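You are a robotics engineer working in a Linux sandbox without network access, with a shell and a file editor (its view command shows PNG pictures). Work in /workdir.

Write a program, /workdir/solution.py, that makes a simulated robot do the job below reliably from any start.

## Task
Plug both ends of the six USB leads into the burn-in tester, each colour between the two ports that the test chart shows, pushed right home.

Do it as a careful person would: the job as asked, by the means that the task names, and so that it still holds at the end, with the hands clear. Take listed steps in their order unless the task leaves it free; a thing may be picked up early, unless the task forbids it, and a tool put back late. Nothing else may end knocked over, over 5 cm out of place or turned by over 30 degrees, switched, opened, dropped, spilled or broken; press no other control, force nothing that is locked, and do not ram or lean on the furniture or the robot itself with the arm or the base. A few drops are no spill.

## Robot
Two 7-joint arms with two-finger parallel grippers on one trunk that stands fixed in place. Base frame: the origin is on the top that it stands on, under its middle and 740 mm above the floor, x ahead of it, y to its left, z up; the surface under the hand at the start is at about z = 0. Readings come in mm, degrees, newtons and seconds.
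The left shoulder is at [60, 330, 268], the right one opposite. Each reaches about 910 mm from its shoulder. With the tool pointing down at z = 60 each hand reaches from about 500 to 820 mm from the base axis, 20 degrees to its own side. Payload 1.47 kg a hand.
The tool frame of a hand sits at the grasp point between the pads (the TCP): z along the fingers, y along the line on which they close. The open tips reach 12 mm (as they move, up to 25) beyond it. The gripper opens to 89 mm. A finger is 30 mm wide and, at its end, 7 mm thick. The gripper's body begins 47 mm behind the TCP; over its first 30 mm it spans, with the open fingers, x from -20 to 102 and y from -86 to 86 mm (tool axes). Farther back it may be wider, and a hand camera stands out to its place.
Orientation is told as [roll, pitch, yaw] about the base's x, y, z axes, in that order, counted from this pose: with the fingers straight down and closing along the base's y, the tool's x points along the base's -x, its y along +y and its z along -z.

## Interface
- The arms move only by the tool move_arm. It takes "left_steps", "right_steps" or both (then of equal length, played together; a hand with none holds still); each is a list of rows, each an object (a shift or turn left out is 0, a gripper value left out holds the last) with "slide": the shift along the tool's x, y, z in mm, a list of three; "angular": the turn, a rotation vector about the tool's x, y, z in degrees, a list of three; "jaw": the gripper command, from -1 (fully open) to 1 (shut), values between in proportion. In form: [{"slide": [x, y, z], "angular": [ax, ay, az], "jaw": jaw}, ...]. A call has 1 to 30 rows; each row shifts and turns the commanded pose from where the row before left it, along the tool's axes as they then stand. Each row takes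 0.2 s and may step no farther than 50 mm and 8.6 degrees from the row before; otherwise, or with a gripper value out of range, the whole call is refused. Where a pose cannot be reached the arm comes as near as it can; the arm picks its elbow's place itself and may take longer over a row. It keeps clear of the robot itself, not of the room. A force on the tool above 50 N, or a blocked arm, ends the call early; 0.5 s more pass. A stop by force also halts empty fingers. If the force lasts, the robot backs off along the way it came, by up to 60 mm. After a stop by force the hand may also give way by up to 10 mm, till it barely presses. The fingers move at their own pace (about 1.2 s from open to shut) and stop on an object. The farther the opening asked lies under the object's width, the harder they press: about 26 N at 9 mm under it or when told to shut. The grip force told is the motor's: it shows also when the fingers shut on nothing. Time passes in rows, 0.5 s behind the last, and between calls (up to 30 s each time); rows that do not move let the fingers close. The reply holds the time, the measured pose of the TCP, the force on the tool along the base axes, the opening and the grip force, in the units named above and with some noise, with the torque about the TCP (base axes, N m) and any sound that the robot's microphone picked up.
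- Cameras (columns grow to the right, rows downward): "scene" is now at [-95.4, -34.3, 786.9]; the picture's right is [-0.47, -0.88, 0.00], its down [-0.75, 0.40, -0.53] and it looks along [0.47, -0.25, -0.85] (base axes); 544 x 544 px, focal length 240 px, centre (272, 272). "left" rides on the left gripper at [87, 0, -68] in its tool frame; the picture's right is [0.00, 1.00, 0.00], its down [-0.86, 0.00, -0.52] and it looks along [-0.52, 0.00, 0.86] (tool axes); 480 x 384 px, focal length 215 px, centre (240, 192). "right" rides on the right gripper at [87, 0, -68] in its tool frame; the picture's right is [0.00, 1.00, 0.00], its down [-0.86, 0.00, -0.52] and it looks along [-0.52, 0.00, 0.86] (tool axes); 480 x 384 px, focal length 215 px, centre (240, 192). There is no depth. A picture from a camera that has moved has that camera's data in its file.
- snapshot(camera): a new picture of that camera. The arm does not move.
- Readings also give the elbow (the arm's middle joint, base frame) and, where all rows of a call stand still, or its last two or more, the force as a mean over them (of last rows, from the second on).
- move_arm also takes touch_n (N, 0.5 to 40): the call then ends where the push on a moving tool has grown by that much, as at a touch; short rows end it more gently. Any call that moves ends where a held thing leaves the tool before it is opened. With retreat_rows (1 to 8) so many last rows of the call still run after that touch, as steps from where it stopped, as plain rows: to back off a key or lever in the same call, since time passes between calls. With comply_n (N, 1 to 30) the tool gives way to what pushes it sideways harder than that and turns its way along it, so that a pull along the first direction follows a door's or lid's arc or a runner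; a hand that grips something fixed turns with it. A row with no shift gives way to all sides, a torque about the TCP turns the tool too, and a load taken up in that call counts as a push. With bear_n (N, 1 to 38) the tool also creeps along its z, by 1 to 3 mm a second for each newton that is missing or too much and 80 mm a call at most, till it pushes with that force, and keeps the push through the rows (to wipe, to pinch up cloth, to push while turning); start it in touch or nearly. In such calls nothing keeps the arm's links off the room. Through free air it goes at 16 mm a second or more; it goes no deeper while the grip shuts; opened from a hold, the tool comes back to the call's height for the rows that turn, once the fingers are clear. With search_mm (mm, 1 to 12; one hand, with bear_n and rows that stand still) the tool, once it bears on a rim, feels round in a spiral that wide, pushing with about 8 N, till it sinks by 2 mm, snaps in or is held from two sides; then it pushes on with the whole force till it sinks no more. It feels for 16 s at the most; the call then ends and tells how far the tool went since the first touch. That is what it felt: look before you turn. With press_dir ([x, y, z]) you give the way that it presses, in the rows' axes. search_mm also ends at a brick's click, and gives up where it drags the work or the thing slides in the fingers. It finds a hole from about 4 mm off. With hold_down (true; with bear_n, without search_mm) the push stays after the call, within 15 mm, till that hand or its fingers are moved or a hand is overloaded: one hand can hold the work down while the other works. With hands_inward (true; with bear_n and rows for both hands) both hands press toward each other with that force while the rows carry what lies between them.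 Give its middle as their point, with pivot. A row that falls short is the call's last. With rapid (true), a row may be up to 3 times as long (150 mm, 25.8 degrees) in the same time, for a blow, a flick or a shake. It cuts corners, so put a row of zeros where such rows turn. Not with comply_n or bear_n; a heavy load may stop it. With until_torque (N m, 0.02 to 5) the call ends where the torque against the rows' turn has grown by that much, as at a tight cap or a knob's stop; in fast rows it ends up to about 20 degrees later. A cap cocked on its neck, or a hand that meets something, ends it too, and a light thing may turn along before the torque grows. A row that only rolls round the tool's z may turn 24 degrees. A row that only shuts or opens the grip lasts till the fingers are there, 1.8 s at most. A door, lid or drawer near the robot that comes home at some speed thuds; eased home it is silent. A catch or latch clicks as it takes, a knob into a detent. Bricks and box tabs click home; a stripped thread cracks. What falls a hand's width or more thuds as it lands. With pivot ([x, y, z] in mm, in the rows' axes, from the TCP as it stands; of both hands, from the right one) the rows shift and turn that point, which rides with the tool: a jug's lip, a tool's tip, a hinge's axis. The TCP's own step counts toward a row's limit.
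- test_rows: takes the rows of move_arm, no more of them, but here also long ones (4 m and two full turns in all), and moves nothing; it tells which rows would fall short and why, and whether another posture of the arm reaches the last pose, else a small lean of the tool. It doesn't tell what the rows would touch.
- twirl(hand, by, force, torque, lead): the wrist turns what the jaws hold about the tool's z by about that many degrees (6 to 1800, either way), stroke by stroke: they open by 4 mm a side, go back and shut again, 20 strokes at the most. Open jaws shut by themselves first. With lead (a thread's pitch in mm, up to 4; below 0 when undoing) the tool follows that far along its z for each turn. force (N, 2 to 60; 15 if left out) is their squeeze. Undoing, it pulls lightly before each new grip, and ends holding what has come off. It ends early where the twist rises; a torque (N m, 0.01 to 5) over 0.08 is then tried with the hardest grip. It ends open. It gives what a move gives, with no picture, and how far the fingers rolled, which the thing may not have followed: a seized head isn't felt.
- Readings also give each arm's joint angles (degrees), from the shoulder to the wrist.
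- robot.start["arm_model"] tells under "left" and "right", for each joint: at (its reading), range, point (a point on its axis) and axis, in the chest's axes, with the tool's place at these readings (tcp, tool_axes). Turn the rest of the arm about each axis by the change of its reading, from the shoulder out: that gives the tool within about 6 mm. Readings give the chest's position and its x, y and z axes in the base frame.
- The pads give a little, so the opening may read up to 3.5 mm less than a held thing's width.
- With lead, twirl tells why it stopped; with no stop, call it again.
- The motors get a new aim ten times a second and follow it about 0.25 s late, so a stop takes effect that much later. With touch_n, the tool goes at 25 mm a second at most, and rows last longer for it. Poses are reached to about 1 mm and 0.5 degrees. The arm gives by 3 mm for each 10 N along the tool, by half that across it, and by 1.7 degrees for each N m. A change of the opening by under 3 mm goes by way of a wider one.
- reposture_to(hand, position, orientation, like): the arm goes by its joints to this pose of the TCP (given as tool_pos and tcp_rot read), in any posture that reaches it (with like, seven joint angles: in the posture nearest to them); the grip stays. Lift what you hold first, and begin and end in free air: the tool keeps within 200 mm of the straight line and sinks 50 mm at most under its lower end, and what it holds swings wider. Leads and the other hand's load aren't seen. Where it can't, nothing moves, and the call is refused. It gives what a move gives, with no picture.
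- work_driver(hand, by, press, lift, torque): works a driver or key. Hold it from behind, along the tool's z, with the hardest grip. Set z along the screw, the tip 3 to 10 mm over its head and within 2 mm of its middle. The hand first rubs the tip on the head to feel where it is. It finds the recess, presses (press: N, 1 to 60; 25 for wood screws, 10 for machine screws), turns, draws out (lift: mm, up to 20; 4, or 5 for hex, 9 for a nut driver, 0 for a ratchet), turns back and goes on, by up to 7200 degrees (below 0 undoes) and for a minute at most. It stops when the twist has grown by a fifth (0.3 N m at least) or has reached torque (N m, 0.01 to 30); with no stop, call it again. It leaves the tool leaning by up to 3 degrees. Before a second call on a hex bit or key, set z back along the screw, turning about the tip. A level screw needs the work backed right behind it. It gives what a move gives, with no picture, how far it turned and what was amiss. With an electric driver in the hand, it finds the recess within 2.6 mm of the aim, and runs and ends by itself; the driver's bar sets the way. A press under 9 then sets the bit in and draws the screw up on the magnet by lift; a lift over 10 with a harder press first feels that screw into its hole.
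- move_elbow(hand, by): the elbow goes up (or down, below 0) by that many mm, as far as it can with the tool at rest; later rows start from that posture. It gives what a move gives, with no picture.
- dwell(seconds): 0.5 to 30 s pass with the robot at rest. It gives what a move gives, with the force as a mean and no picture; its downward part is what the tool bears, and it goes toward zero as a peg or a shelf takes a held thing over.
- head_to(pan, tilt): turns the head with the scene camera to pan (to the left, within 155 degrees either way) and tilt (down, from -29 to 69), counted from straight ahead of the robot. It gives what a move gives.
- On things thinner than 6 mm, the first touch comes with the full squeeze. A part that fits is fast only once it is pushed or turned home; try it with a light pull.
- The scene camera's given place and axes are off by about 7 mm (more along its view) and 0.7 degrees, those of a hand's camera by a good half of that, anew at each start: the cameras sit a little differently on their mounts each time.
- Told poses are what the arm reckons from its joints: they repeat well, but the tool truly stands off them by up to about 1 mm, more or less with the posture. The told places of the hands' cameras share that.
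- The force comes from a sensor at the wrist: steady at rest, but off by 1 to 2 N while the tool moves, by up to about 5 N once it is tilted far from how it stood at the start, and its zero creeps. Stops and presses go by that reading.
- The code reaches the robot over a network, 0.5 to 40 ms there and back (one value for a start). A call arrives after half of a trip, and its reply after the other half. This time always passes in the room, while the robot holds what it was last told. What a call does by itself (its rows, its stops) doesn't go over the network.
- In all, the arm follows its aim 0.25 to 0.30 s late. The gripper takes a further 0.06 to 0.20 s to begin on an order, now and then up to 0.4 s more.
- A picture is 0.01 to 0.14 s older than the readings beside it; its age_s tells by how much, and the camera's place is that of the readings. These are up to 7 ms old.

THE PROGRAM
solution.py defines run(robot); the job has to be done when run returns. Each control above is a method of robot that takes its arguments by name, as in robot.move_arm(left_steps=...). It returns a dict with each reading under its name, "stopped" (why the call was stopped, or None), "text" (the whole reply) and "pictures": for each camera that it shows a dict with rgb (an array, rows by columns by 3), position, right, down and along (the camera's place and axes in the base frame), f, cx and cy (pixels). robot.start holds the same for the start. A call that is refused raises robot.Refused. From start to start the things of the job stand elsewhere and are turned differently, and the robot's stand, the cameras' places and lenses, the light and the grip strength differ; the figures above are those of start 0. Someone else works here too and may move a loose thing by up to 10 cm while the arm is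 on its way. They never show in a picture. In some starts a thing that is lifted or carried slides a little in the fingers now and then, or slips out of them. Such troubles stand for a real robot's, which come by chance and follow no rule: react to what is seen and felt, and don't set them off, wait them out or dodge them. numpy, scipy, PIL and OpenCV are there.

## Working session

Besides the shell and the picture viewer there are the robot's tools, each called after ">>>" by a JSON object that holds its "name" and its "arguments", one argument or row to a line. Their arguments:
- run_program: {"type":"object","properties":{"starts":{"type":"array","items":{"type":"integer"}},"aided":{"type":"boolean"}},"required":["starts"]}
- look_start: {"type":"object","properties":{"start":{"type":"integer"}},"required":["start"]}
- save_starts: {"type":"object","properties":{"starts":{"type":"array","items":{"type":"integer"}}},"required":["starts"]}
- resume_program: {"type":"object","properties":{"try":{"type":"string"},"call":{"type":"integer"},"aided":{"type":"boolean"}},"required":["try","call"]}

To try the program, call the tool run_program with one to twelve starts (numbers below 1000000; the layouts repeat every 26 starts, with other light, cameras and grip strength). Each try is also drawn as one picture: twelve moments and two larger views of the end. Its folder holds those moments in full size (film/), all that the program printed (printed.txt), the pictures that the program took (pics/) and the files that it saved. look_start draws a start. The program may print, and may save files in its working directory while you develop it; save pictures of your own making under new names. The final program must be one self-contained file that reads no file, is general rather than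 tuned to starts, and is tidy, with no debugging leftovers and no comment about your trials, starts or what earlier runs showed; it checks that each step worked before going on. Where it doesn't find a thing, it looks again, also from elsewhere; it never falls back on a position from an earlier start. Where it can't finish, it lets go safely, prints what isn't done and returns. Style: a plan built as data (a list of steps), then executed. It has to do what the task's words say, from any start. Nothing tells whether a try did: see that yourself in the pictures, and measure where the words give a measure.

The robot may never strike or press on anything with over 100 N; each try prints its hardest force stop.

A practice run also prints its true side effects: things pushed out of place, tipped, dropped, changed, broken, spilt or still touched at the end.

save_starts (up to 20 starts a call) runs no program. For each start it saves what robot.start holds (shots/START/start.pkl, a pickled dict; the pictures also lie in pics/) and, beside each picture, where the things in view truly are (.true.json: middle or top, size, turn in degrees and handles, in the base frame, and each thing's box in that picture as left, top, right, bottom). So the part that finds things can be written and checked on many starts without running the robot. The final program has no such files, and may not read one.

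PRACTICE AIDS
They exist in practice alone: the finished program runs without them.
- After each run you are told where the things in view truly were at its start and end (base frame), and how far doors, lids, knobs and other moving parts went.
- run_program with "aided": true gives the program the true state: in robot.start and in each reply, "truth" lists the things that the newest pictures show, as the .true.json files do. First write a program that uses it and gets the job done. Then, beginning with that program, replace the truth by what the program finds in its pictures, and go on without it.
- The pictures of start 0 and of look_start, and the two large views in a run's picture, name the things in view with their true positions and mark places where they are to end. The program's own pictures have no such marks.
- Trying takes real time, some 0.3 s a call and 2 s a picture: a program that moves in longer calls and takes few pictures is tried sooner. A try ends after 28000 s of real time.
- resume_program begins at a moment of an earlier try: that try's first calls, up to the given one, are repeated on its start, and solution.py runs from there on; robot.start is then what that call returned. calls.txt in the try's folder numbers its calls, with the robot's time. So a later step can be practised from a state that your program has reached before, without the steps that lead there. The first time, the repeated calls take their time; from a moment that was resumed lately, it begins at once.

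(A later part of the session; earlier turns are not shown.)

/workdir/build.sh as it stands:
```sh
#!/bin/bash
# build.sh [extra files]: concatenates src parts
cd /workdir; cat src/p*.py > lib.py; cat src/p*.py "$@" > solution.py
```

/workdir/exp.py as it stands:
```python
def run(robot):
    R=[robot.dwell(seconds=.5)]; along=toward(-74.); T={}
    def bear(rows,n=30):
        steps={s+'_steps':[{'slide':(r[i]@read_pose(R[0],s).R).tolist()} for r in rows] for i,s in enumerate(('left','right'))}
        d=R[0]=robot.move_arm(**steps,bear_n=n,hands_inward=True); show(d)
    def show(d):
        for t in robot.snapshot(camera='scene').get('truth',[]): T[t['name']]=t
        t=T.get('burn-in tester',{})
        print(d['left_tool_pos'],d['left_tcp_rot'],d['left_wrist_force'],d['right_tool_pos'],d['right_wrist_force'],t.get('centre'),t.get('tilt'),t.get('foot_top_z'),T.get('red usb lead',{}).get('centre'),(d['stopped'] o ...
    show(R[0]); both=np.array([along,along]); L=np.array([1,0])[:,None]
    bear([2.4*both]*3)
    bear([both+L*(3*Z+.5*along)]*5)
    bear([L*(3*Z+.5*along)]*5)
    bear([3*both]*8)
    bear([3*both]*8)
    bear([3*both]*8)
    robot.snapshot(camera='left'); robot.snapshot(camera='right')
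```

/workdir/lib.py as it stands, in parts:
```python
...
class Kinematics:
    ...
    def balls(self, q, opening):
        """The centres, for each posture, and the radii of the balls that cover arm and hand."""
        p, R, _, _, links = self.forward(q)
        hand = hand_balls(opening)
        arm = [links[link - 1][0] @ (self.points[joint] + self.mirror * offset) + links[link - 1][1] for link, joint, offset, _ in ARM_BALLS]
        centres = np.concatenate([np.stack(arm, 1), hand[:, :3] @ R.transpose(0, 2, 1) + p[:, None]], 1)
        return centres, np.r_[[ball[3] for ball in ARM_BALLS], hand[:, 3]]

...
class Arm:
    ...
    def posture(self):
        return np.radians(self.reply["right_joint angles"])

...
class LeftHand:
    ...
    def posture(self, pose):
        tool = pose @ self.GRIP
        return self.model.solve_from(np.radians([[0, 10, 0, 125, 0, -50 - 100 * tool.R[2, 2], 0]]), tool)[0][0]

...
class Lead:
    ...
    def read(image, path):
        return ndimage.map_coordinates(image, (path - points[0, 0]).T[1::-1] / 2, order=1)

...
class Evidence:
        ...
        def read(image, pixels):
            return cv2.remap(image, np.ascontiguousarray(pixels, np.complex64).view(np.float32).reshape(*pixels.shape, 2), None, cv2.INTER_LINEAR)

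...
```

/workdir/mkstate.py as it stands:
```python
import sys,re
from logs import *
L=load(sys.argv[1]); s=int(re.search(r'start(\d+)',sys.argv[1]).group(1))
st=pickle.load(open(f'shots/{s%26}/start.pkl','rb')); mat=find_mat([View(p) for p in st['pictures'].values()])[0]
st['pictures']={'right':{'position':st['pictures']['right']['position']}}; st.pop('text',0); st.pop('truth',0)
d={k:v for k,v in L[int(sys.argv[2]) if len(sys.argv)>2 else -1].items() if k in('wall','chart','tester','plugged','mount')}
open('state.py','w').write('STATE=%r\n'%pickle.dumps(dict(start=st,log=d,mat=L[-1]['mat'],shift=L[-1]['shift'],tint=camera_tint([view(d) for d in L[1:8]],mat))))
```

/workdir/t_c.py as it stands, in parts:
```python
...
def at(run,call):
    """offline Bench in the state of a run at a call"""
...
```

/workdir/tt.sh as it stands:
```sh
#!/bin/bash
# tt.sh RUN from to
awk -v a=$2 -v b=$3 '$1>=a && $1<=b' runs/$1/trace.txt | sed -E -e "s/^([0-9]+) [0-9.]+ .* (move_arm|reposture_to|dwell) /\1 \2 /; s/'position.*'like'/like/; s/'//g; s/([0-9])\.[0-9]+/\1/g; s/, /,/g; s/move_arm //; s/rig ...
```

>>> {"name": "resume_program", "arguments": {
  "try": "036_start135",
  "call": 536,
  "aided": true
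}}

```text
start 135: the program ran to its end; ended at 923 s after 16 calls; force stops 0; side effects: lt tester is still touched; lt white lead is still touched; picture: runs/037_start135/film.png
truly, at the start (base frame, mm): red usb lead middle [388.0, -238.0, 2.0]; red wide plug middle [527.0, -266.0, 4.0], turned -101.0 degrees; red slim plug middle [251.0, -210.0, 4.0], turned -102.0 degrees; yellow usb lead middle [272.0, -535.0, 2.0]; yellow wide plug middle [412.0, -543.0, 4.0], turned -85.0 degrees; yellow slim plug middle [135.0, -516.0, 4.0], turned -94.0 degrees; green usb lead middle [297.0, -108.0, 2.0]; green wide plug middle [439.0, -102.0, 4.0], turned -88.0 degrees; blue usb lead middle [398.0, -608.0, 2.0]; blue wide plug middle [540.0, -604.0, 4.0], turned -88.0 degrees; blue slim plug middle [258.0, -612.0, 4.0], turned -88.0 degrees; white usb lead middle [286.0, -173.0, 2.0]; white wide plug middle [425.0, -139.0, 4.0], turned -76.0 degrees; black usb lead middle [359.0, -521.0, 3.0]; black wide plug middle [499.0, -497.0, 4.0], turned -82.0 degrees; black slim plug middle [221.0, -544.0, 4.0], turned -82.0 degrees
truly, at the end (base frame, mm): red usb lead middle [414.0, -279.0, 2.0]; red slim plug middle [292.0, -228.0, 4.0], turned -125.0 degrees; yellow usb lead middle [452.0, -319.0, 95.0]; yellow wide plug middle [441.0, -344.0, 55.0], turned -75.0 degrees; yellow slim plug middle [371.0, -322.0, 59.0], turned -75.0 degrees; green wide plug middle [437.0, -383.0, 57.0], turned -75.0 degrees; green slim plug middle [410.0, -469.0, 58.0], turned -72.0 degrees; blue usb lead middle [443.0, -281.0, 52.0]; blue slim plug middle [379.0, -350.0, 62.0], turned -71.0 degrees; white wide plug middle [457.0, -457.0, 57.0], turned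 -74.0 degrees; white slim plug middle [420.0, -506.0, 58.0], turned -74.0 degrees; black usb lead middle [464.0, -396.0, 83.0]; black wide plug middle [443.0, -433.0, 55.0], turned -55.0 degrees; black slim plug middle [381.0, -413.0, 58.0], turned -105.0 degrees; burn-in tester middle [419.0, -407.0, 26.0], turned -75.0 degrees; test chart middle [660.0, -335.0, 133.0], turned -89.0 degrees
[359.0, -201.8, 46.4] [17.1, -0.5, -163.9] [-12.1, 27.9, 0.7] [439.5, -461.4, 41.0] [7.0, -26.9, -0.9] None None None [388.0, -238.0, 2.0] 
[362.0, -205.6, 46.5] [16.7, -0.5, -163.7] [-13.4, 35.8, 3.5] [441.4, -465.3, 40.6] [5.0, -20.6, 2.2] None None None [388.0, -238.0, 2.0] 
[363.0, -208.1, 49.4] [15.1, -0.6, -163.5] [-1.3, 2.2, 1.7] [442.2, -467.5, 40.5] [0.1, -1.1, 0.3] None None None [388.0, -238.0, 2.0] stopped in row 5 (left hand): the arm was blocked (hand on s
[363.7, -208.4, 48.8] [12.7, -0.9, -163.5] [-9.2, 25.0, -4.4] [441.3, -467.4, 41.2] [9.4, -25.4, -8.3] None None None [388.0, -238.0, 2.0] 
[370.9, -229.4, 48.7] [12.4, -0.9, -163.6] [-10.9, 31.7, -2.2] [446.0, -488.7, 41.3] [7.6, -24.3, -7.9] None None None [395.0, -248.0, 2.0] 
[377.9, -252.7, 49.1] [12.2, -0.9, -163.6] [-10.8, 32.6, -3.6] [453.0, -512.3, 41.6] [7.7, -25.1, -6.4] None None None [406.0, -264.0, 2.0] 
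[384.8, -275.1, 49.1] [12.1, -0.9, -163.6] [-10.9, 33.6, -2.7] [459.7, -534.5, 41.6] [7.2, -23.8, -3.5] None None None [414.0, -279.0, 2.0]
```

```bash
cd /workdir && head -4 runs/036_start152/printed.txt | cut -c1-200; ./tt.sh 036_start152 640 657 200 | cut -c1-190
```

```text
blue lead: give it to the left hand: the left arm fell short of its way (out of reach) 651
blue lead: move the left arm aside: the left arm fell short of its way (out of reach) 653
blue lead: move the left arm aside: the left arm fell short of its way (out of reach) 655
blue lead: move the left arm aside: the left arm fell short of its way (out of reach) 657
641 {R10} -> [184,-620,86] [0,0,173] q [-92,-16,27,159,12,37,-70] F [0,0,0] w 21   
642 {R5} -> [185,-620,42] [0,0,173] q [-94,-7,29,160,7,26,-66] F [0,0,0] w 21   
643 {R7,touch_n: 3} -> [185,-621,25] [0,0,173] q [-95,-2,29,160,2,21,-62] F [0,0,1] w 21  stopped in row 7 (right hand): the force on the tool changed by as much as was asked; the commanded 
644 {R1} -> [185,-620,26] [0,0,173] q [-95,-2,29,160,3,22,-63] F [0,0,0] w 21   
645 {R1} -> [185,-620,26] [0,0,173] q [-95,-2,29,160,3,22,-63] F [0,0,0] w 12   
646 {R23,touch_n: 6} -> [209,-621,246] [0,0,173] q [-88,-31,22,141,12,69,-68] F [0,0,0] w 12   
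647 {R6} -> [237,-585,479] [0,-0,174] q [-90,-27,22,98,10,108,-62] F [-0,0,0] w 12   
648 {R8} -> [339,-427,507] [0,29,-159] q [-76,-45,14,112,42,106,-73] F [-0,0,1] w 12   
649 {R3} -> [357,-421,472] [0,29,-159] q [-76,-48,17,119,43,100,-73] F [-1,0,1] w 12   
650 RP {like: [69,-43,3,159,6,-26,-93]} -> [358,-421,472] [0,29,-159] q [-76,-48,17,119,43,100,-73] F [-1,0,1] w 12 L [200,-68,509] [0,0,-0] 24 [69,-44,4,160,6,-26,-93]   
651 {L9} -> [358,-421,472] [0,29,-159] q [-76,-48,17,119,43,100,-73] F [-1,0,1] w 12 L [219,-121,496] [0,0,-0] 24 [68,-29,3,153,4,-35,-97]   
652 {L1} -> [358,-421,472] [0,29,-159] q [-76,-48,18,119,44,100,-74] F [-0,0,1] w 12 L [219,-121,496] [0,1,-0] 24 [68,-29,4,153,4,-35,-97]   
653 {L5} -> [358,-421,472] [0,29,-159] q [-76,-48,18,119,44,100,-74] F [-1,0,1] w 12 L [218,-121,496] [0,1,-0] 24 [68,-29,4,153,5,-35,-97]   
654 {L1} -> [358,-421,472] [0,29,-159] q [-76,-48,18,119,44,100,-74] F [-0,0,1] w 12 L [218,-121,496] [0,1,-0] 24 [68,-29,4,153,5,-35,-97]   
655 {L5} -> [358,-421,472] [0,29,-159] q [-76,-48,18,119,44,100,-74] F [-0,0,1] w 12 L [218,-121,496] [0,1,-0] 24 [68,-29,4,153,5,-35,-97]   
656 {L1} -> [358,-421,472] [0,29,-159] q [-76,-48,18,119,44,100,-74] F [-0,0,1] w 12 L [218,-121,496] [0,0,-0] 24 [68,-29,4,153,5,-35,-97]   
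657 {L5} -> [358,-421,472] [0,29,-159] q [-76,-48,18,119,44,100,-74] F [-0,0,1] w 12 L [218,-121,496] [0,1,-0] 24 [68,-29,4,153,5,-35,-97]   
```

```bash
cd /workdir && export OMP_NUM_THREADS=1 OPENBLAS_NUM_THREADS=1 && ./build.sh harness.py && cat > t1.py <<'E'
from t_c import *
b=at('036_start152',651); a=b.arm; m=a.model
c,r=m.balls(a.posture[None],12)
for q in ([69,-44,4,160,6,-26,-93],[68,-29,3,153,4,-35,-97]):
    cl,rl=b.left.model.balls(np.radians([q]),24); D=cdist(c[0],cl[0])-r[:,None]-rl
    for k in np.argsort(D.ravel())[:3]:
        i,j=np.unravel_index(k,D.shape); print(i,j,c[0,i],cl[0,j],D[i,j].round())
    D=cdist(cl[0,:7],cl[0,10:])-rl[:7,None]-rl[10:]; print('self',D.min(),np.unravel_index(D.argmin(),D.shape))
import cv2,glob
f=sorted(glob.glob('runs/037_start135/pics/*')); print(f); print(sorted(glob.glob('runs/037_start135/film/*'))[:3])
E
python t1.py; grep "^65[13] " runs/036_start152/trace.txt | cut -c250-600; sed -n '651,653p' runs/036_start152/calls.txt | cut -c1-300; grep "give it to the left" runs/036_start152/trace.txt | grep "'left_steps'" | head -3 | sed -E 's/.*move_arm//' | cut -c1-260
```

```text
7 32 [  43.5 -141.2  498.1] [ 94.6 -42.4 501.3] 44.0
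7 25 [  43.5 -141.2  498.1] [ 94.5 -42.4 517.3] 46.0
7 33 [  43.5 -141.2  498.1] [ 89.6 -29.3 501.3] 54.0
self 31.82240598397874 (np.int64(6), np.int64(0))
7 25 [  43.5 -141.2  498.1] [121.8 -91.2 501.3] 26.0
7 32 [  43.5 -141.2  498.1] [123.2 -90.9 485.4] 28.0
7 26 [  43.5 -141.2  498.1] [116.6 -78.2 501.1] 30.0
self 36.09166363184181 (np.int64(6), np.int64(0))
['runs/037_start135/pics/593_scene.json', 'runs/037_start135/pics/593_scene.png', 'runs/037_start135/pics/595_scene.json', 'runs/037_start135/pics/595_scene.png', 'runs/037_start135/pics/597_scene.json', 'runs/037_start135/pics/597_scene.png', 'runs/037_start135/pics/599_scene.json', 'runs/037_start135/pics/599_scene.png', 'runs/037_start135/pics/601_scene.json', 'runs/037_start135/pics/601_scene.png', 'runs/037_start135/pics/603_scene.json', 'runs/037_start135/pics/603_scene.png', 'runs/037_start135/pics/605_scene.json', 'runs/037_start135/pics/605_scene.png', 'runs/037_start135/pics/606_left.json', 'runs/037_start135/pics/606_left.png', 'runs/037_start135/pics/607_right.json', 'runs/037_start135/pics/607_right.png']
['runs/037_start135/film/00_0s.png', 'runs/037_start135/film/01_42s.png', 'runs/037_start135/film/02_90s.png']
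 -35, -97]   
-35, -97]   
651 1051.6 s move_arm
652 1052.3 s move_arm
653 1053.1 s move_arm
 {'left_steps': 10} -> [316.1, -480.3, 472.4] [0.0, 30.0, -163.1] q [-29, -45, -12, 121, 16, 86, -54] F [-1.0, 0.1, 0.4] w 12.2 L [275.3, -433.3, 430.8] [0.2, 1.4, -0.2] 23.8 [72, 36, 5, 86, 6, -33, -128]   
 {'left_steps': 6} -> [316.1, -480.3, 472.4] [0.0, 30.1, -163.1] q [-29, -45, -12, 121, 16, 86, -54] F [-0.9, 0.1, 0.3] w 12.2 L [294.8, -469.4, 434.3] [0.2, 1.2, -0.3] 23.8 [72, 45, 4, 71, 5, -26, -127]   
 {'left_steps': 1} -> [316.4, -479.9, 472.1] [0.0, 30.1, -163.2] q [-29, -45, -12, 121, 16, 86, -54] F [-0.58, 0.83, -0.18] w 12.2 L [293.4, -469.7, 435.3] [-0.6, -0.6, 0.5] 6.8 [72, 45, 4, 70, 5, -26, -128]   
```

View /workdir/runs/037_start135/film.png

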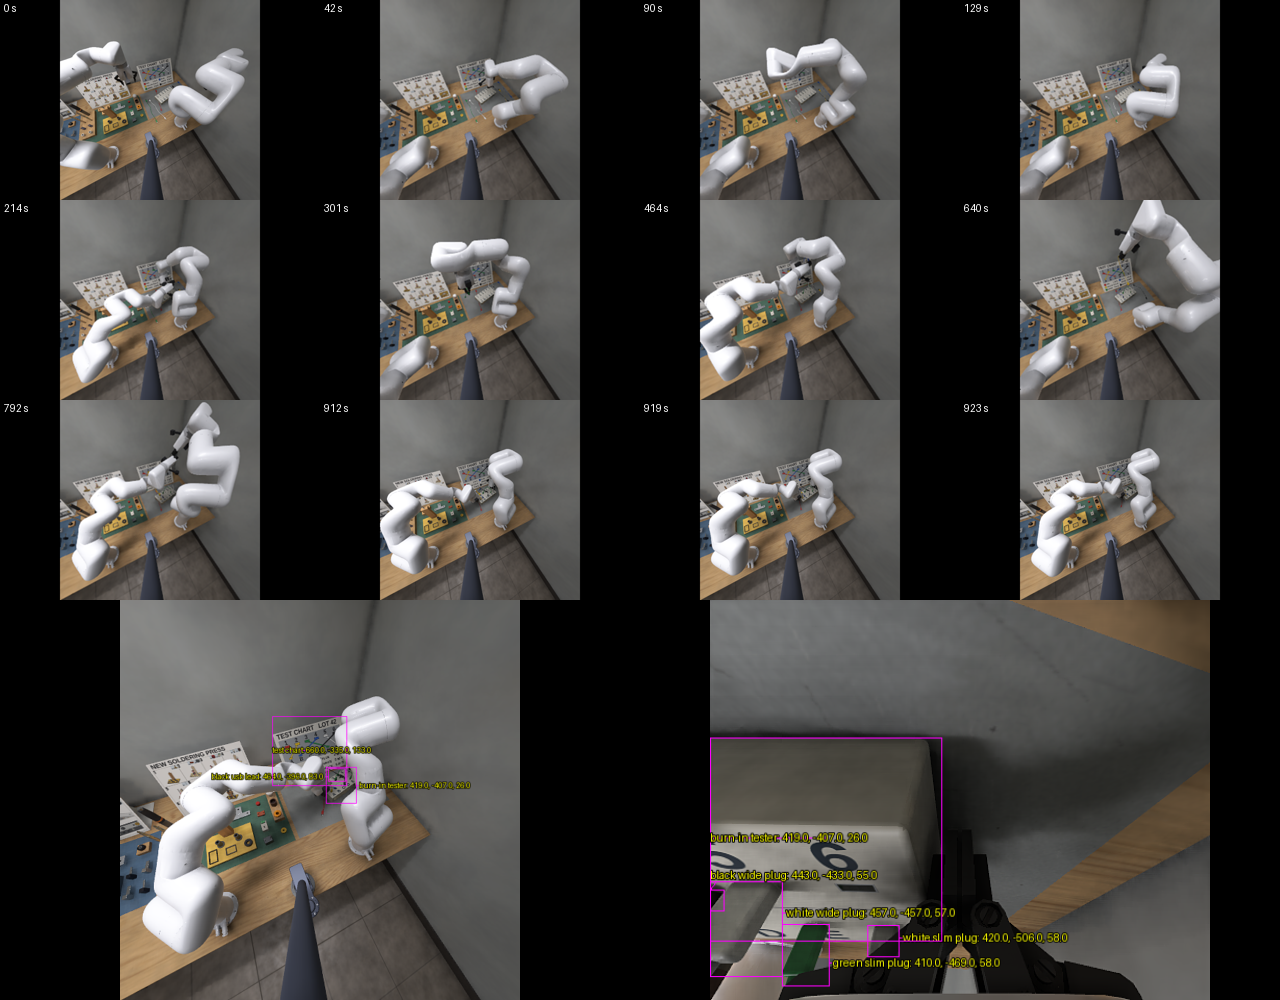

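```bash
cd /workdir && python -c "
import cv2,numpy as np,json
ims=[]
for n in (593,595,597,599):
    im=cv2.imread('runs/037_start135/pics/%d_scene.png'%n); ims.append(cv2.resize(im[200:295,280:350],None,fx=5,fy=5,interpolation=cv2.INTER_CUBIC))
cv2.imwrite('tmp/a.png',np.clip(np.hstack(ims)*1.7,0,255))"
```

```text
[ WARN:0@0.082] global loadsave.cpp:1063 imwrite_ Unsupported depth image for selected encoder is fallbacked to CV_8U.
```

View /workdir/tmp/a.png

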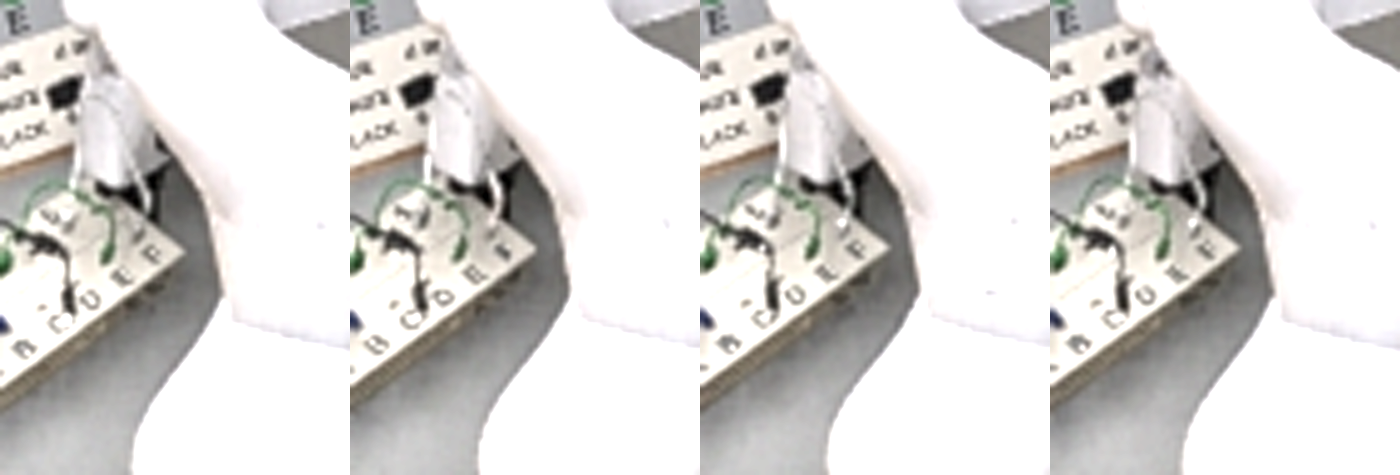

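```bash
cd /workdir; python - <<'E'
s=open('exp.py').read(); i=s.index('    bear([2.4')
s=s[:i]+'''    rows=np.arange(31)
    for h in (50,40,30):
        done=np.interp(rows,(0,3,12,20),(0,6,8,24)); up=np.interp(rows,(3,10,21,30),(0,h,h,4))
        print(h); bear([a*both+L*b*(Z+along/6) for a,b in np.diff([done,up]).T])
        f=np.array([R[0]['left_wrist_force'][2],R[0]['right_wrist_force'][2]])
        bear([np.outer(np.clip(f,-10,10)*(.2,.1),Z)]*4)
'''
open('exp.py','w').write(s)
E
./build.sh exp.py
```

```text
(no output)
```

>>> {"name": "resume_program", "arguments": {
  "try": "036_start135",
  "call": 536,
  "aided": true
}}

```text
start 135: the program ran to its end; ended at 936 s after 14 calls; force stops 0; side effects: lt tester is still touched; lt blue lead is still touched; lt white lead is still touched; picture: runs/038_start135/film.png
truly, at the start (base frame, mm): red usb lead middle [388.0, -238.0, 2.0]; red wide plug middle [527.0, -266.0, 4.0], turned -101.0 degrees; red slim plug middle [251.0, -210.0, 4.0], turned -102.0 degrees; yellow usb lead middle [272.0, -535.0, 2.0]; yellow wide plug middle [412.0, -543.0, 4.0], turned -85.0 degrees; yellow slim plug middle [135.0, -516.0, 4.0], turned -94.0 degrees; green usb lead middle [297.0, -108.0, 2.0]; green wide plug middle [439.0, -102.0, 4.0], turned -88.0 degrees; blue usb lead middle [398.0, -608.0, 2.0]; blue wide plug middle [540.0, -604.0, 4.0], turned -88.0 degrees; blue slim plug middle [258.0, -612.0, 4.0], turned -88.0 degrees; white usb lead middle [286.0, -173.0, 2.0]; white wide plug middle [425.0, -139.0, 4.0], turned -76.0 degrees; black usb lead middle [359.0, -521.0, 3.0]; black wide plug middle [499.0, -497.0, 4.0], turned -82.0 degrees; black slim plug middle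 [221.0, -544.0, 4.0], turned -82.0 degrees
truly, at the end (base frame, mm): red usb lead middle [431.0, -283.0, 2.0]; yellow usb lead middle [438.0, -312.0, 95.0]; yellow wide plug middle [429.0, -337.0, 55.0], turned -73.0 degrees; yellow slim plug middle [358.0, -317.0, 59.0], turned -73.0 degrees; green usb lead middle [444.0, -424.0, 84.0]; green wide plug middle [426.0, -375.0, 57.0], turned -72.0 degrees; green slim plug middle [403.0, -463.0, 58.0], turned -70.0 degrees; blue usb lead middle [443.0, -269.0, 35.0]; blue slim plug middle [369.0, -337.0, 57.0], turned -86.0 degrees; white wide plug middle [449.0, -448.0, 57.0], turned -71.0 degrees; white slim plug middle [414.0, -499.0, 58.0], turned -72.0 degrees; black usb lead middle [453.0, -388.0, 83.0]; black wide plug middle [434.0, -425.0, 55.0], turned -53.0 degrees; black slim plug middle [370.0, -408.0, 57.0], turned -103.0 degrees; burn-in tester middle [409.0, -401.0, 26.0], turned -73.0 degrees; heat guard middle [375.0, -1.0, 24.0], turned -90.0 degrees
[359.0, -201.8, 46.4] [17.1, -0.5, -163.9] [-12.1, 27.9, 0.7] [439.5, -461.4, 41.0] [7.0, -26.9, -0.9] [396.0, -334.0, 26.0] 0 [0.0, 52.0] [388.0, -238.0, 2.0] 
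50
[361.0, -225.5, 51.0] [16.6, -0.8, -164.3] [-21.3, 41.9, 11.4] [445.6, -483.4, 41.5] [8.7, -30.9, -3.4] [400.0, -357.0, 26.0] 0 [0.0, 51.0] [405.0, -250.0, 2.0] 
[363.8, -225.2, 51.5] [16.4, -0.7, -164.0] [-12.4, 26.8, -6.2] [445.8, -483.8, 41.3] [6.1, -25.5, 0.9] [402.0, -357.0, 26.0] 0 [0.0, 52.0] [407.0, -251.0, 2.0] 
40
[363.3, -245.5, 51.3] [15.3, -1.0, -164.4] [-19.4, 39.0, 7.0] [451.3, -502.1, 42.0] [9.1, -29.4, -4.7] [404.0, -377.0, 26.0] 0 [0.0, 51.0] [418.0, -266.0, 2.0] 
[364.4, -245.1, 52.5] [15.1, -1.0, -164.4] [-1.1, 2.5, 1.3] [451.6, -502.3, 41.9] [0.2, -0.7, -0.2] [404.0, -377.0, 26.0] 0 [0.0, 51.0] [418.0, -266.0, 2.0] stopped in row 4 (left hand): the arm was blocked (hand on s
30
[371.2, -269.2, 51.8] [13.4, -1.4, -164.4] [-14.9, 35.3, 10.8] [454.5, -526.4, 43.9] [6.5, -25.6, -6.6] [409.0, -401.0, 26.0] 1 [0.0, 51.0] [431.0, -283.0, 2.0] 
[371.1, -269.5, 52.7] [13.0, -1.5, -164.3] [-10.8, 27.1, 0.5] [455.0, -526.3, 43.6] [4.1, -25.9, 0.2] [409.0, -401.0, 26.0] 0 [0.0, 51.0] [431.0, -283.0, 2.0]
```

```bash
cd /workdir && python - <<'E'
s=open('exp.py').read(); i=s.index('    rows=np.arange')
s=s[:i]+'''    bear([2*both]*3+[L*5*(Z+along/6)]*8); print(R[0]['text'][:100],R[0].get('heard'),R[0]['left_joint angles'])
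    bear([L*.6*Z]*12,24)
    bear([2*both]*2+[L*2*Z]*4,24)
    bear([L*2*Z]*3,24)
    bear([L*2*Z]*3,24)
    bear([L*2*Z]*3,24)
    print(R[0]['left_moment'])
'''
open('exp.py','w').write(s)
E
./build.sh exp.py
```

```text
(no output)
```

>>> {"name": "resume_program", "arguments": {
  "try": "036_start135",
  "call": 536,
  "aided": true
}}

```text
start 135: the program ran to its end; ended at 923 s after 14 calls; force stops 0; side effects: lt tester is still touched; lt white lead is still touched; picture: runs/039_start135/film.png
truly, at the start (base frame, mm): red usb lead middle [388.0, -238.0, 2.0]; red wide plug middle [527.0, -266.0, 4.0], turned -101.0 degrees; red slim plug middle [251.0, -210.0, 4.0], turned -102.0 degrees; yellow usb lead middle [272.0, -535.0, 2.0]; yellow wide plug middle [412.0, -543.0, 4.0], turned -85.0 degrees; yellow slim plug middle [135.0, -516.0, 4.0], turned -94.0 degrees; green usb lead middle [297.0, -108.0, 2.0]; green wide plug middle [439.0, -102.0, 4.0], turned -88.0 degrees; blue usb lead middle [398.0, -608.0, 2.0]; blue wide plug middle [540.0, -604.0, 4.0], turned -88.0 degrees; blue slim plug middle [258.0, -612.0, 4.0], turned -88.0 degrees; white usb lead middle [286.0, -173.0, 2.0]; white wide plug middle [425.0, -139.0, 4.0], turned -76.0 degrees; black usb lead middle [359.0, -521.0, 3.0]; black wide plug middle [499.0, -497.0, 4.0], turned -82.0 degrees; black slim plug middle [221.0, -544.0, 4.0], turned -82.0 degrees
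truly, at the end (base frame, mm): red usb lead middle [388.0, -237.0, 2.0]; yellow usb lead middle [428.0, -253.0, 106.0]; yellow wide plug middle [417.0, -276.0, 65.0], turned -74.0 degrees; yellow slim plug middle [346.0, -253.0, 71.0], turned -75.0 degrees; green usb lead middle [430.0, -364.0, 88.0]; green wide plug middle [413.0, -313.0, 65.0], turned -74.0 degrees; green slim plug middle [387.0, -400.0, 61.0], turned -72.0 degrees; blue usb lead middle [440.0, -249.0, 53.0]; blue slim plug middle [358.0, -280.0, 71.0], turned -67.0 degrees; white usb lead middle [435.0, -417.0, 132.0]; white wide plug middle [433.0, -387.0, 60.0], turned -73.0 degrees; white slim plug middle [397.0, -436.0, 58.0], turned -73.0 degrees; black usb lead middle [439.0, -329.0, 88.0]; black wide plug middle [419.0, -364.0, 60.0], turned -55.0 degrees; black slim plug middle [355.0, -345.0, 64.0], turned -106.0 degrees; burn-in tester middle [394.0, -336.0, 32.0], turned -74.0 degrees
[359.0, -201.8, 46.4] [17.1, -0.5, -163.9] [-12.1, 27.9, 0.7] [439.5, -461.4, 41.0] [7.0, -26.9, -0.9] [396.0, -334.0, 26.0] 0 [0.0, 52.0] [388.0, -238.0, 2.0] 
[357.3, -204.0, 61.8] [14.1, -0.9, -163.8] [0.2, 2.9, 0.7] [439.6, -462.5, 39.8] [-0.3, -0.8, 0.4] [396.0, -335.0, 26.0] 0 [0.0, 52.0] [388.0, -238.0, 2.0] stopped in row 11 (left hand): the arm was blocked (hand on 
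time_s: 914.9
left_tool_pos: [357.3, -204.0, 61.8]
left_tcp_rot: [14.1, -0.9, -163.8]
left_wrist_for None [43.1, 32.7, 18.1, 107.7, -10.3, 27.9, 82.1]
[357.4, -204.4, 61.7] [12.7, -1.1, -163.8] [-7.4, 22.5, 2.4] [439.0, -462.1, 41.0] [8.2, -20.9, -7.1] [395.0, -336.0, 26.0] 0 [0.0, 52.0] [388.0, -238.0, 2.0] 
[358.2, -205.6, 61.8] [11.6, -1.3, -163.7] [-7.3, 23.7, -6.8] [439.1, -463.4, 41.2] [6.5, -18.5, -6.0] [396.0, -337.0, 26.0] 0 [0.0, 52.0] [388.0, -238.0, 2.0] 
[358.6, -206.3, 64.9] [11.4, -1.3, -163.6] [-6.1, 22.2, -10.3] [439.2, -463.8, 41.1] [8.2, -21.9, -7.6] [396.0, -337.0, 27.0] 1 [0.0, 55.0] [388.0, -237.0, 2.0] 
[358.7, -206.7, 70.4] [11.3, -1.4, -163.7] [-7.0, 22.6, -11.1] [437.5, -463.8, 40.8] [8.2, -24.3, -10.8] [395.0, -337.0, 30.0] 3 [-1.0, 60.0] [388.0, -237.0, 2.0] 
[358.2, -206.3, 75.5] [11.2, -1.5, -163.7] [-6.8, 21.6, -12.1] [436.6, -463.6, 40.5] [7.1, -24.1, -10.4] [394.0, -336.0, 32.0] 4 [-1.0, 65.0] [388.0, -237.0, 2.0] 
[0.5, 0.16, -0.03]
```

```bash
cd /workdir; ls; wc -l src/*; cat build.sh; cat ed.py
```

```text
an.py
build.sh
crop.py
dev.py
e1.py
ed.py
exp.py
exp_carry.py
exp_cycle.py
exp_push.py
harness.py
kin.py
layouts.py
lib.py
logs.py
mkstate.py
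mock.py
mont.py
pics
runs
shots
show.py
solution.py
src
start0
state.py
surveys.py
t1.py
t_c.py
t_cal.py
t_crop.py
t_crop2.py
t_d.py
t_dims.py
t_feas.py
t_g.py
t_h.py
t_hang.py
t_ins.py
t_leads.py
t_like.py
t_map.py
t_mock.py
t_moved.py
t_pl.py
t_plug.py
t_pm.py
t_ride.py
t_room.py
t_s.py
t_tester.py
tmp
trc.py
truth.py
tt.sh
why.py
   203 src/p1_base.py
   239 src/p2_kin.py
   401 src/p3_arm.py
   133 src/p4_tester.py
    63 src/p5_room.py
   188 src/p6a_leads.py
   151 src/p6b_plugs.py
   194 src/p7_survey.py
   139 src/p8a_tester.py
   103 src/p8b_drag.py
   370 src/p8c_plugging.py
   133 src/p9_plan.py
  2317 total
#!/bin/bash
# build.sh [extra files]: concatenates src parts
cd /workdir; cat src/p*.py > lib.py; cat src/p*.py "$@" > solution.py
import glob
def sub(name,*pairs):
    f,=glob.glob('/workdir/src/%s*.py'%name) if '.' not in name else ['/workdir/'+name]; s=open(f).read()
    for a,b in zip(pairs[::2],pairs[1::2]):
        if isinstance(a,tuple): i=s.index(a[0]); j=s.index(a[1],i) if a[1] else len(s); s=s[:i]+b+s[j:]
        else:
            assert s.count(a)==1,(name,s.count(a),a[:60]); s=s.replace(a,b)
    open(f,'w').write(s)
```

```bash
cd /workdir; cat src/p8a_tester.py
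```

```text
# ---------------------------------------------------------------- moving the tester
# It is too wide for a gripper, so the two shut hands squeeze its ends between them. To get it off a lead, the trailing
# hand raises its end a little while the other end slides. Pairs of values are for the left hand and the right one.

def raised_ends(bench, goal):
    start = bench.room.tester
    on_leads = any(lead.gap_to(start.part_way(goal, part)) < 5 for lead in bench.leads.values() for part in (0, 0.5, 1))
    return (start.into(goal.p)[0] * np.array([1, -1]) > 10) & on_leads


def end_grips(tester, ends, slants, gap):
    """The hands' poses beside the tester. A hand that raises an end stays below the top even if it slips."""
    *tilts, lean = slants
    depths = np.where(ends, 27, (34, 36 + lean / 4))
    halves = TESTER_SIZE[0] / 2 + gap + 5 * (np.array(tilts) < 17)    # upright, a finger touches with its thicker part
    left = tester @ Pose((-halves[0], 0, -depths[0]), turn(Y, -tilts[0]) @ hand_axes(90)) @ Pose((0, -6, -FINGER_REACH))
    right = tester @ Pose((halves[1], 0, -depths[1]), turn(Y, tilts[1]) @ hand_axes(90, lean)) @ Pose((0, 6, -FINGER_REACH))
    return left @ LeftHand.GRIP.inverse(), right


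def slide_ways(bench, goal):
    """The approaches for taking the tester to a pose; the detail is the hands' slants."""
    left, before, ends = bench.left, bench.room, raised_ends(bench, goal)
    for right_tilt, left_tilt, lean in product((20, 4), (20, 27, 42, 4), (-15, 0, -30)):
        slants = left_tilt, right_tilt, lean
        lefts, rights = zip(*(end_grips(tester, ends, slants, 14) for tester in (before.tester, goal)))
        bent = min(np.degrees(left.posture(pose)[3]) for pose in lefts) > 62
        if bent and before.takes_hand(lefts[0] @ left.GRIP, 0) and replace(before, tester=goal).takes_hand(lefts[1] @ left.GRIP, 0):
            yield Approach(rights[0].shifted(220 * Z), [
                ([rights[0]], before),
                ([rights[0]], replace(before, other_arm=left.shape(*left.way_down(lefts[0])))),
                ([rights[1]], replace(before, tester=None)),
                ([rights[1]], replace(before, tester=goal, other_arm=left.shape(*left.way_down(lefts[1])))),
                ([rights[1].shifted(220 * Z)], replace(before, tester=goal))], slants)


class Squeeze:
    """Both hands at the tester's ends."""

    def __init__(self, bench, ends):
        self.arm, self.left, self.ends, self.newtons = bench.arm, bench.left, ends, 30 if ends.any() else 26
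        self.start, self.unloaded = self.places, np.array([self.left.force, self.arm.force])
        self.along, self.span = bench.room.tester.R[:, 0], None

    @property
    def places(self):
        return np.array([self.arm.reply[side + "_tool_pos"] for side in ("left", "right")])

    @property
    def forces(self):
        return np.array([self.left.force, self.arm.force]) - self.unloaded

    def _move(self, rows, **options):
        steps = {side + "_steps": [{"slide": (row[i] @ read_pose(self.arm.reply, side).R).tolist()} for row in rows]
                 for i, side in enumerate(("left", "right"))}
        return self.arm.note(self.arm.robot.move_arm(**steps, **options))

    def _bear(self, rows):
        stopped = self._move(rows, bear_n=self.newtons, hands_inward=True)
        span = (self.places[1] - self.places[0]) @ self.along
        self.span = self.span or span
        NOTE(' ', (self.places - self.start)[:, 2].round(), -self.forces[:, 2].round(), (self.forces @ self.along).round(), '%.1f' % (span - self.span), stopped or '')
        if stopped or span < self.span - 8:
            raise Trouble("the hands lost the tester")

    def level(self):
        """Moves each hand up or down so that it neither lifts the tester nor leans on it."""
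        self._bear([np.outer(np.clip(self.forces[:, 2], -10, 10) * (0.2, 0.1), Z)] * 4)

    def take_hold(self):
        self._bear([np.outer((self.newtons / 40, 0), Z)] * 12)    # the left hand sags as it pushes
        self.level()

    def slide(self, shift):
        """The trailing hand has grip enough to raise its end only once it pushes. The left hand gives way under the weight."""
        reach = self.places[0] - self.left.model.base
        sag = 0.0013 * self.newtons * (norm(reach + shift) - norm(reach))
        rows, first = np.arange(31), min(0.5, 12 / norm(shift))
        done = first * np.interp(rows, (0, 3, 8), (0, 0.6, 1)) + (1 - first) * (1 - np.cos(np.pi * ramp(rows, 8, 24))) / 2
        up = np.interp(rows, (3, 8, 24, 30), (0, 1, 1, 0.1))
        lifts = self.ends[:, None] * np.array([30 * Z + 5 * self.along, 20 * Z])
        self._bear([part * np.array([shift + sag * Z, shift]) + rise * lifts for part, rise in np.diff([done, up]).T])
        self.level()

    def let_go(self):
        """Draws the hands apart till neither bears on anything."""
        self._move([self.newtons / 4 * np.array([-0.5 * self.along - 0.2 * Z, 0.3 * self.along])] * 4)
        for _ in range(4):
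            pressing = np.abs(self.forces @ self.along).max() > 3
            self._move([np.outer((-3, 3), self.along)] * 2)
            if not pressing:
                break
        self.arm.aim, self.left.aim = self.arm.pose, self.left.pose


def slide_tester(bench, goal, ends):
    """With the hands at the tester's ends: takes it to the goal and lets go."""
    squeeze, start = Squeeze(bench, ends), bench.room.tester
    shift = (goal.p - start.p) * (1, 1, 0)
    stages = 1 + int(norm(shift) / 140)
    try:
        squeeze.take_hold()
        for stage in range(stages):
            squeeze.slide(shift * (stage + 1) / stages - (squeeze.places - squeeze.start).mean(0) * (1, 1, 0))
    finally:
        bench.room.tester = start.shifted((squeeze.places - squeeze.start).mean(0) * (1, 1, 0))
        squeeze.let_go()


def move_tester(bench, goal):
    """Takes the tester to a pose that is turned as its present one, and measures where it came to stand."""
    arm, left, start, ends = bench.arm, bench.left, bench.room.tester, raised_ends(bench, goal)
    arm.grip(0)
    slants = arm.enter(slide_ways(bench, goal))
    beside, touching = (end_grips(start, ends, slants, gap) for gap in (14, 4))
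    arm.move(beside[1].shifted(45 * Z))
    if arm.move(beside[1], mm=5, touch=6):
        raise Trouble("the hand met something beside the tester")
    bench.home, bench.stirred = bench.home or start, set(bench.loose)
    NOTE('slide', (goal.p - start.p).round(), ends, slants)
    try:
        left.come_down(beside[0])
        left.move_with_right(touching[0], [touching[1]] * 2, 5)
        slide_tester(bench, goal, ends)
    finally:
        left.park()
    arm.shift(220 * Z)
    bench.check_tester()
    NOTE('slid', goal.into(bench.room.tester.p), round(goal.gap(bench.room.tester)[1]))


def put_tester_back(bench):
    for _ in range(3):
        if bench.home is None or bench.home.gap(bench.room.tester)[0] < 20:
            return
        move_tester(bench, Pose(bench.home.p, bench.room.tester.R))
    raise Trouble("the tester is not back in its place")
```

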